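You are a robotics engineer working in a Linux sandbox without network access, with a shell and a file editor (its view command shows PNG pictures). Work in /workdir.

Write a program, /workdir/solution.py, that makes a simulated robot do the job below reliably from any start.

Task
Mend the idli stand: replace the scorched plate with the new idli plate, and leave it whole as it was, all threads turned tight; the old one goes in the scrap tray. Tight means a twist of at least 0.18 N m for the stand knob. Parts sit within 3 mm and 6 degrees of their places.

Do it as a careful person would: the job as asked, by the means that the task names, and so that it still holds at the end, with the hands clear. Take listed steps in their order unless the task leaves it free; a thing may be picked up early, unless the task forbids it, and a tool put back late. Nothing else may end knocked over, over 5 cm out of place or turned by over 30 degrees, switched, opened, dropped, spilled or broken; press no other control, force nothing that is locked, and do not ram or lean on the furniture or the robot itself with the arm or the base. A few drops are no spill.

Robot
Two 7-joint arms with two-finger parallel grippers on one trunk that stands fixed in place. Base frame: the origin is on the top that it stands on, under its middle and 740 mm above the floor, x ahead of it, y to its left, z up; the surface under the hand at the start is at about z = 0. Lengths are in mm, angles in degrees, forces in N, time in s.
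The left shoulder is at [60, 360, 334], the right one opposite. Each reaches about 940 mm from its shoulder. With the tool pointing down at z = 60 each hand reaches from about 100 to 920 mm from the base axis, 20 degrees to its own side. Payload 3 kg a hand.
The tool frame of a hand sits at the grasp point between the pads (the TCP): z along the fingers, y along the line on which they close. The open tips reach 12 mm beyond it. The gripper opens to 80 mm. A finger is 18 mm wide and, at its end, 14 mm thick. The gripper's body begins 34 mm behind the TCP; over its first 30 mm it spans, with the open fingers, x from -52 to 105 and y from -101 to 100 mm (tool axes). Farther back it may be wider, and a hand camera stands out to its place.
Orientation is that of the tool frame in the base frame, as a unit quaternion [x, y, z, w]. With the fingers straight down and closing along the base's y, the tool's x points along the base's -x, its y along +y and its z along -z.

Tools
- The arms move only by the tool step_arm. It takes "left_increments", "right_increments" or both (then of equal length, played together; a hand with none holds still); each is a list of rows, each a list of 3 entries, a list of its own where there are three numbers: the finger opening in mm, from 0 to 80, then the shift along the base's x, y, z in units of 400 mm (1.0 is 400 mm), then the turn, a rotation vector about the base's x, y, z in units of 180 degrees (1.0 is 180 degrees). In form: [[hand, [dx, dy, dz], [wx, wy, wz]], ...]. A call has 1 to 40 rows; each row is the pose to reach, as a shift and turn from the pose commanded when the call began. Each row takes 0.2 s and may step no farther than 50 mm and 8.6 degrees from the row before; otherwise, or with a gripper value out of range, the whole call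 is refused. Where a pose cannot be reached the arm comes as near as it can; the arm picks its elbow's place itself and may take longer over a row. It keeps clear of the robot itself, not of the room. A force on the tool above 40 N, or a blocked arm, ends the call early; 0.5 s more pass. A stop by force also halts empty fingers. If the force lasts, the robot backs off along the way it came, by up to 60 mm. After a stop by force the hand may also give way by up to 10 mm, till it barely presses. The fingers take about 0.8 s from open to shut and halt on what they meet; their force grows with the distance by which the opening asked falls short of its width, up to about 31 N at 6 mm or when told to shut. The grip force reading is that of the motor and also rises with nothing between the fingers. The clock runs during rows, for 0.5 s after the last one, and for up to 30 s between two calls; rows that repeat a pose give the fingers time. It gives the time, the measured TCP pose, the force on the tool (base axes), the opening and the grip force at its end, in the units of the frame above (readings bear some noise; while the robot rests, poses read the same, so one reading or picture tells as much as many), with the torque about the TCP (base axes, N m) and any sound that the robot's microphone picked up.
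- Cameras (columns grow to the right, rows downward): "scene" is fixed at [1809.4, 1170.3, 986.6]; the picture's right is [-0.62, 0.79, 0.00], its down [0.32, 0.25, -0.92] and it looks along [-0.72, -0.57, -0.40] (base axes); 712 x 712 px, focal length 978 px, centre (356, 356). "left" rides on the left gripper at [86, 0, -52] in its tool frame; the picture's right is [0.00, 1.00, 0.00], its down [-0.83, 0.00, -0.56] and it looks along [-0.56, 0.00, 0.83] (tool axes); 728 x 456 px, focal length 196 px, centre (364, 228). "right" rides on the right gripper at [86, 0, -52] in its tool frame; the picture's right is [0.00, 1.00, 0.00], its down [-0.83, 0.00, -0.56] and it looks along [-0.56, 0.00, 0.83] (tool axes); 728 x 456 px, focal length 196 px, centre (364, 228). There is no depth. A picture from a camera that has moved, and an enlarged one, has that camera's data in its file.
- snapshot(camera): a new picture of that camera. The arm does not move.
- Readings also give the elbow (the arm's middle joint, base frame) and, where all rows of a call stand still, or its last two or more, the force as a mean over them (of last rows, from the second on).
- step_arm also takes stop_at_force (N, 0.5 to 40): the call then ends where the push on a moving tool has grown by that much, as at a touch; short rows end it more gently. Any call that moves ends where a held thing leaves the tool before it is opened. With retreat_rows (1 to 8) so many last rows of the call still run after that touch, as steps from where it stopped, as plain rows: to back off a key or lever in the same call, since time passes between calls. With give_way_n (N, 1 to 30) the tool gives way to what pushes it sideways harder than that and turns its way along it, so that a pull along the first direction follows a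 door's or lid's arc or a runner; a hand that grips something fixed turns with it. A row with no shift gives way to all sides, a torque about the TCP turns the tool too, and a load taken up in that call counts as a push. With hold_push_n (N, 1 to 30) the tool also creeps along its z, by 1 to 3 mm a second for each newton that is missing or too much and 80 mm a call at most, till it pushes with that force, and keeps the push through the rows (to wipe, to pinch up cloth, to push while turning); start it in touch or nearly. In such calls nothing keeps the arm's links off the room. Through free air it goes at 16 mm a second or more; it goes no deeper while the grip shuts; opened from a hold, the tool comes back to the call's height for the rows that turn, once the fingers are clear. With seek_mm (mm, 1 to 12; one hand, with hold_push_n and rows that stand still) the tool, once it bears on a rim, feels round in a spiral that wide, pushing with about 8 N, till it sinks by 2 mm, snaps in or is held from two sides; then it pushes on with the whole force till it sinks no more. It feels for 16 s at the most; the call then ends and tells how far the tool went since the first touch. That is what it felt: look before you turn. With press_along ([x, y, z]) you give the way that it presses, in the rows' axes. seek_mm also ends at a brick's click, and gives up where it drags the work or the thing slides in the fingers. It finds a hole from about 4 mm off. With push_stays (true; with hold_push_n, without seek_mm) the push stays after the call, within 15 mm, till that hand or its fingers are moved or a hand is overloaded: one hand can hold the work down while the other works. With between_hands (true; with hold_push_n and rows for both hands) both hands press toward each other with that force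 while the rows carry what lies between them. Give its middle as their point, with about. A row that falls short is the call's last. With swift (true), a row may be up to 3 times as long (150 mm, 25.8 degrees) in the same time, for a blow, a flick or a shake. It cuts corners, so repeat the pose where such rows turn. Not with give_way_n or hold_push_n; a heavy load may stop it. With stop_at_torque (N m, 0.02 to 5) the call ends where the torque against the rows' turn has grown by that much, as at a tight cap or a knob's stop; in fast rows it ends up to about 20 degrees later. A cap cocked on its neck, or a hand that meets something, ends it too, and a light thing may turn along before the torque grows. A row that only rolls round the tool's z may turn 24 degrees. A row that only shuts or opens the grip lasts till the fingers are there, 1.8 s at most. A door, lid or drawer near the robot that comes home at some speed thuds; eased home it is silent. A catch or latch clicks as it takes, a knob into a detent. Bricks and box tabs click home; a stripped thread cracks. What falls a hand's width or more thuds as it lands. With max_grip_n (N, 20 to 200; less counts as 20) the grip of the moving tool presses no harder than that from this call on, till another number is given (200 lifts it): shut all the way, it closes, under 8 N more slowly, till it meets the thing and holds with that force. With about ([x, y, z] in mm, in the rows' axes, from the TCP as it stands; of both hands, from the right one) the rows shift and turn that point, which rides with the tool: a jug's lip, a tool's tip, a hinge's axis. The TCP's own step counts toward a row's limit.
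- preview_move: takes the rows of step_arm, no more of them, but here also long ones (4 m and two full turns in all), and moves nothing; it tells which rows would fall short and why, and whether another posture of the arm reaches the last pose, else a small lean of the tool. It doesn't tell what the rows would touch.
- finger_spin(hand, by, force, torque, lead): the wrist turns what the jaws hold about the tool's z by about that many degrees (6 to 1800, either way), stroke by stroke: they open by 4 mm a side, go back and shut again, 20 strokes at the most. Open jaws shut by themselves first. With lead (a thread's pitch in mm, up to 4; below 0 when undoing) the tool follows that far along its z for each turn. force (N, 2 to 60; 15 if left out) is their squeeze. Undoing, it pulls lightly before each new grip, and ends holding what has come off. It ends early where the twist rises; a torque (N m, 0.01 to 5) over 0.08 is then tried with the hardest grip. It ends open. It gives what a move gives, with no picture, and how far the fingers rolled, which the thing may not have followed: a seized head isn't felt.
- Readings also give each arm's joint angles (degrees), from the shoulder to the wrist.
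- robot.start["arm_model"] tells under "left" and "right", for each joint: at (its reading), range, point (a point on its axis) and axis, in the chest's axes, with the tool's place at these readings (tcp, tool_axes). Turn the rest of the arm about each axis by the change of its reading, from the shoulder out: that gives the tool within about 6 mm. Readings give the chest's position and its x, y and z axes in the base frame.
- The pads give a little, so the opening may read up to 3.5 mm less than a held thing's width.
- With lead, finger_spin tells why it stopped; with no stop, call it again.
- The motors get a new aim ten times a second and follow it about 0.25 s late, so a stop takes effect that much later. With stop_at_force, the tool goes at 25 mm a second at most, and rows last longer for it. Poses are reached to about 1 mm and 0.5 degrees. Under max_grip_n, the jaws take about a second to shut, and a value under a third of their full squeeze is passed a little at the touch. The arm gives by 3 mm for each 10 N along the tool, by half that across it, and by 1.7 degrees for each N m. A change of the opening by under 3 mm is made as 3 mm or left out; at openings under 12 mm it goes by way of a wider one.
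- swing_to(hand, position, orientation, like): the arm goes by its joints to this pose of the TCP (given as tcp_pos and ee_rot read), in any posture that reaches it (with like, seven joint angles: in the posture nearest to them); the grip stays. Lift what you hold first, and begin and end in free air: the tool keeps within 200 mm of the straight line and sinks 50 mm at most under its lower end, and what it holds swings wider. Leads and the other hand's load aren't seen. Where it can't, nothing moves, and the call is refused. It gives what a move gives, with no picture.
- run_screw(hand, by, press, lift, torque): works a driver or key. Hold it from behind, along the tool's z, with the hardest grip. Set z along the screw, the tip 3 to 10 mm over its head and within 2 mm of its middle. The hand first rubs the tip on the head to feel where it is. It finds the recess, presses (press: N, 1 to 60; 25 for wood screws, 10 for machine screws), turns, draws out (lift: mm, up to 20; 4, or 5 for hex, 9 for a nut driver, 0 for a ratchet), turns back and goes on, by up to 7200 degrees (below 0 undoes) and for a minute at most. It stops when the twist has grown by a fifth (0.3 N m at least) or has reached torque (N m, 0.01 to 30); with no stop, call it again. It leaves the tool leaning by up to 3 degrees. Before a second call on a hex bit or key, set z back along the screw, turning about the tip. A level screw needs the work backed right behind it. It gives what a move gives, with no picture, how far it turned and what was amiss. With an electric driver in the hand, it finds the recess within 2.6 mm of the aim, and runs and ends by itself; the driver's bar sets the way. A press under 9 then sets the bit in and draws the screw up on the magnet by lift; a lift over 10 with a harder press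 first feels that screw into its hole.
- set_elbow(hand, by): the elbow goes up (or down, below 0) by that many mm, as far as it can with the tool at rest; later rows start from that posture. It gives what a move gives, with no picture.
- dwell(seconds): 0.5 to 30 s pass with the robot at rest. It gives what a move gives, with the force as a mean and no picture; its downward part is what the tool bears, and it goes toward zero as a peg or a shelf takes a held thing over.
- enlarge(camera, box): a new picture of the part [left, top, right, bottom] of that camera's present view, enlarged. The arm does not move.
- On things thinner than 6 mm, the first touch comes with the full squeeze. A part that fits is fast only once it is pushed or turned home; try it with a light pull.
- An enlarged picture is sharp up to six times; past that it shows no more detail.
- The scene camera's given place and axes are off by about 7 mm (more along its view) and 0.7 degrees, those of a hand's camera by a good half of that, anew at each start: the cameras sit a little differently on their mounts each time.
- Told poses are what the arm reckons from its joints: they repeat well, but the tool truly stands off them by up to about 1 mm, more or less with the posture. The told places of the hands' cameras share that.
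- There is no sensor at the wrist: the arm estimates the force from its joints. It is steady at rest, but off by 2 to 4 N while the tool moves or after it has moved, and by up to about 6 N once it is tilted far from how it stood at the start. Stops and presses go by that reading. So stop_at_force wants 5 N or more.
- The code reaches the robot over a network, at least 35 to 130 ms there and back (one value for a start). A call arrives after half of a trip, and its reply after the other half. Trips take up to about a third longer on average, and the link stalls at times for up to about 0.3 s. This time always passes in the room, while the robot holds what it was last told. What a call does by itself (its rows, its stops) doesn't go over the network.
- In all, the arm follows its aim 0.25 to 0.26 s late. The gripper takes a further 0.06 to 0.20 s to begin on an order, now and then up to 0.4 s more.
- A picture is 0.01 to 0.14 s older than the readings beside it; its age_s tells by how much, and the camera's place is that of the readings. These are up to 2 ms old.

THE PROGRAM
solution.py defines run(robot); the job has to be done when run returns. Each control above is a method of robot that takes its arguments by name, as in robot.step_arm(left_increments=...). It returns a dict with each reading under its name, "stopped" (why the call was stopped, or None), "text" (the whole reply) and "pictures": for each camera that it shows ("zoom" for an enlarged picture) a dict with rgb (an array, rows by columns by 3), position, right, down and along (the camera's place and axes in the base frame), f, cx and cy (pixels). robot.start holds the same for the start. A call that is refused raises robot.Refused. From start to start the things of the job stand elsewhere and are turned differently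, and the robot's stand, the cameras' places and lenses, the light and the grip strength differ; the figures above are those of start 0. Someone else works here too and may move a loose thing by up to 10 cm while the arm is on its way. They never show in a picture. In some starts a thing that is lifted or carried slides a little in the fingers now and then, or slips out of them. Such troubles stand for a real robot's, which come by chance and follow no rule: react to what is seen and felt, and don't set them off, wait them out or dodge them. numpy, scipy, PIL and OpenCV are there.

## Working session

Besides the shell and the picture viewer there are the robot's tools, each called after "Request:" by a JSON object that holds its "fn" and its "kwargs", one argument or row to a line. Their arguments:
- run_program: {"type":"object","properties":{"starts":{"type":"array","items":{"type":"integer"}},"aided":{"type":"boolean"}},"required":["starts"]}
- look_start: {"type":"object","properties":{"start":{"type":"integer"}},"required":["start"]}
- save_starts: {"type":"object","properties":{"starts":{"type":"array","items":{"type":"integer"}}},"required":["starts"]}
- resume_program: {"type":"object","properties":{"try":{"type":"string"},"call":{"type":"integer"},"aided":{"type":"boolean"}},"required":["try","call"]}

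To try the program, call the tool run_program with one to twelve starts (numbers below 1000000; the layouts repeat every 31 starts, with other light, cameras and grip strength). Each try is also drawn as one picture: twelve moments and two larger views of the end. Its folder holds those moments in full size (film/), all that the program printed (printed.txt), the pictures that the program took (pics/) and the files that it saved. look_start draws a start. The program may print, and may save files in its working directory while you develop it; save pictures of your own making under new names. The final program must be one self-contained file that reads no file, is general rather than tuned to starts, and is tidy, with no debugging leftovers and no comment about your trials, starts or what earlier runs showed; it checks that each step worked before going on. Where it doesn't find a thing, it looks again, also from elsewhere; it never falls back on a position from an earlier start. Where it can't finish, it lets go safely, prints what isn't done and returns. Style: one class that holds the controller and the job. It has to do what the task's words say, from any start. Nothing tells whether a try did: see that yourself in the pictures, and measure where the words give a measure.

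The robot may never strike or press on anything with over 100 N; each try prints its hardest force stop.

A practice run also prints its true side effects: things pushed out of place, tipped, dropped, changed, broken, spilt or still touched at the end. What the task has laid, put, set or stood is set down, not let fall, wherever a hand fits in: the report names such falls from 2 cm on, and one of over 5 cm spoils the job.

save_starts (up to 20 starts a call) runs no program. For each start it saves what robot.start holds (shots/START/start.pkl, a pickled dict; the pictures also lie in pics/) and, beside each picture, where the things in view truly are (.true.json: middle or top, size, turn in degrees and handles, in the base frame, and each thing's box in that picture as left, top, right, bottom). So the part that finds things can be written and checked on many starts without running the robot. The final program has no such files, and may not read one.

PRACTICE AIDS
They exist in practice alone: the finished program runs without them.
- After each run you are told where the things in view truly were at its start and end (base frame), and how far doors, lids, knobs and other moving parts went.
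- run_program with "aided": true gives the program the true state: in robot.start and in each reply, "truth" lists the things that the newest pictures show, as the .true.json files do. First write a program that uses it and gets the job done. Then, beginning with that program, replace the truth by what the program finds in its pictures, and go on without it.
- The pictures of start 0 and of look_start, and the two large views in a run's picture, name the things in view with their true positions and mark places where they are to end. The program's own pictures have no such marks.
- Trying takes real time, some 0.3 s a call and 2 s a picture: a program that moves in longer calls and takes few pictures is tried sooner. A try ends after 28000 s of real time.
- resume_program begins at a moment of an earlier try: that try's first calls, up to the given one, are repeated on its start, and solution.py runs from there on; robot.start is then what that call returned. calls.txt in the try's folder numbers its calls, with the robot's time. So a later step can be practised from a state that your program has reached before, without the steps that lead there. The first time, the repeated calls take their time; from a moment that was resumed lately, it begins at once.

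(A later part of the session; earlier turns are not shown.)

View /workdir/runs/088_start429/film.png

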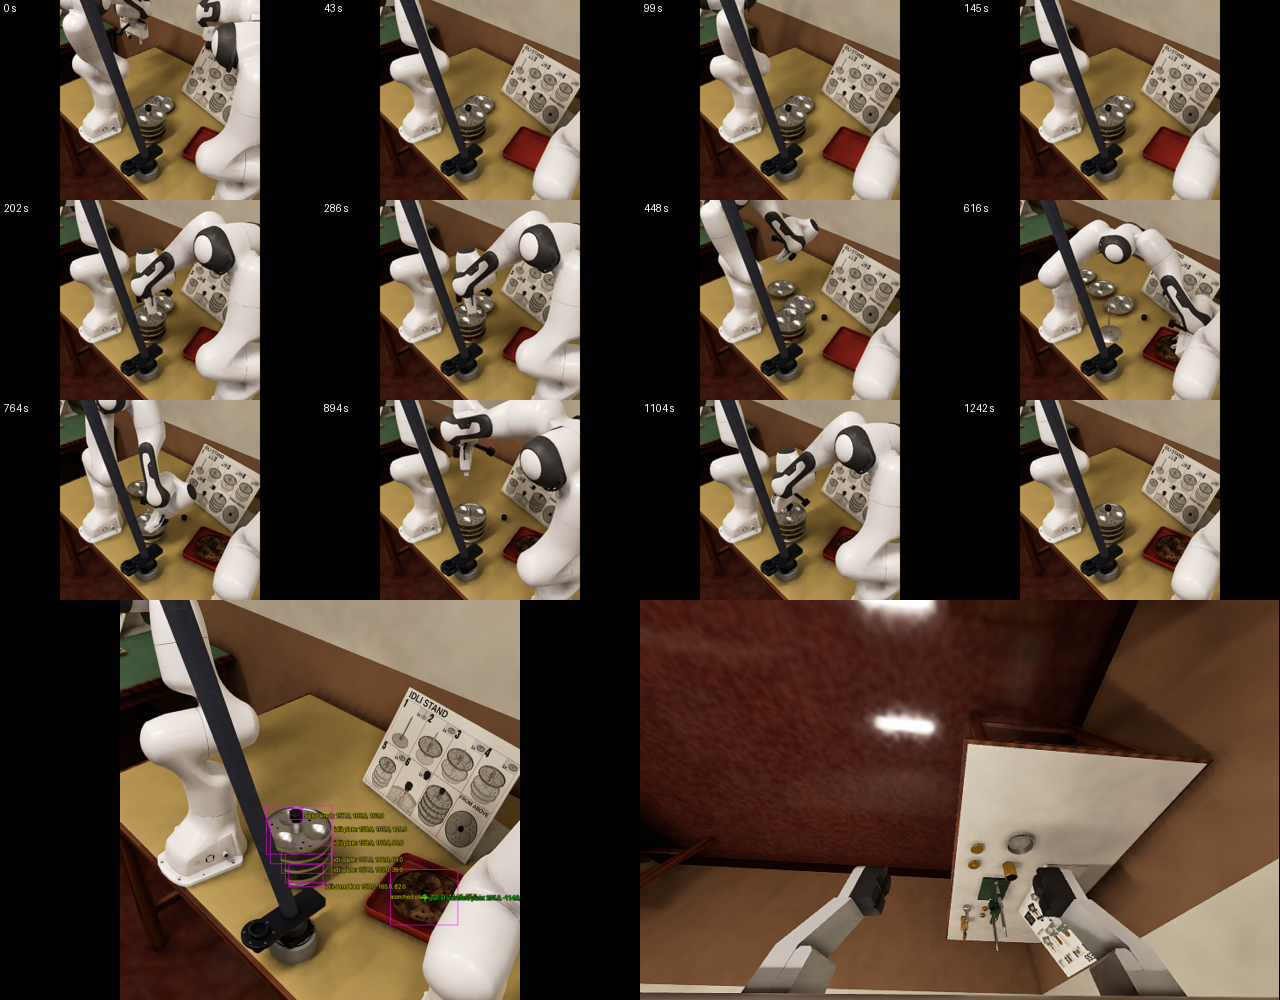

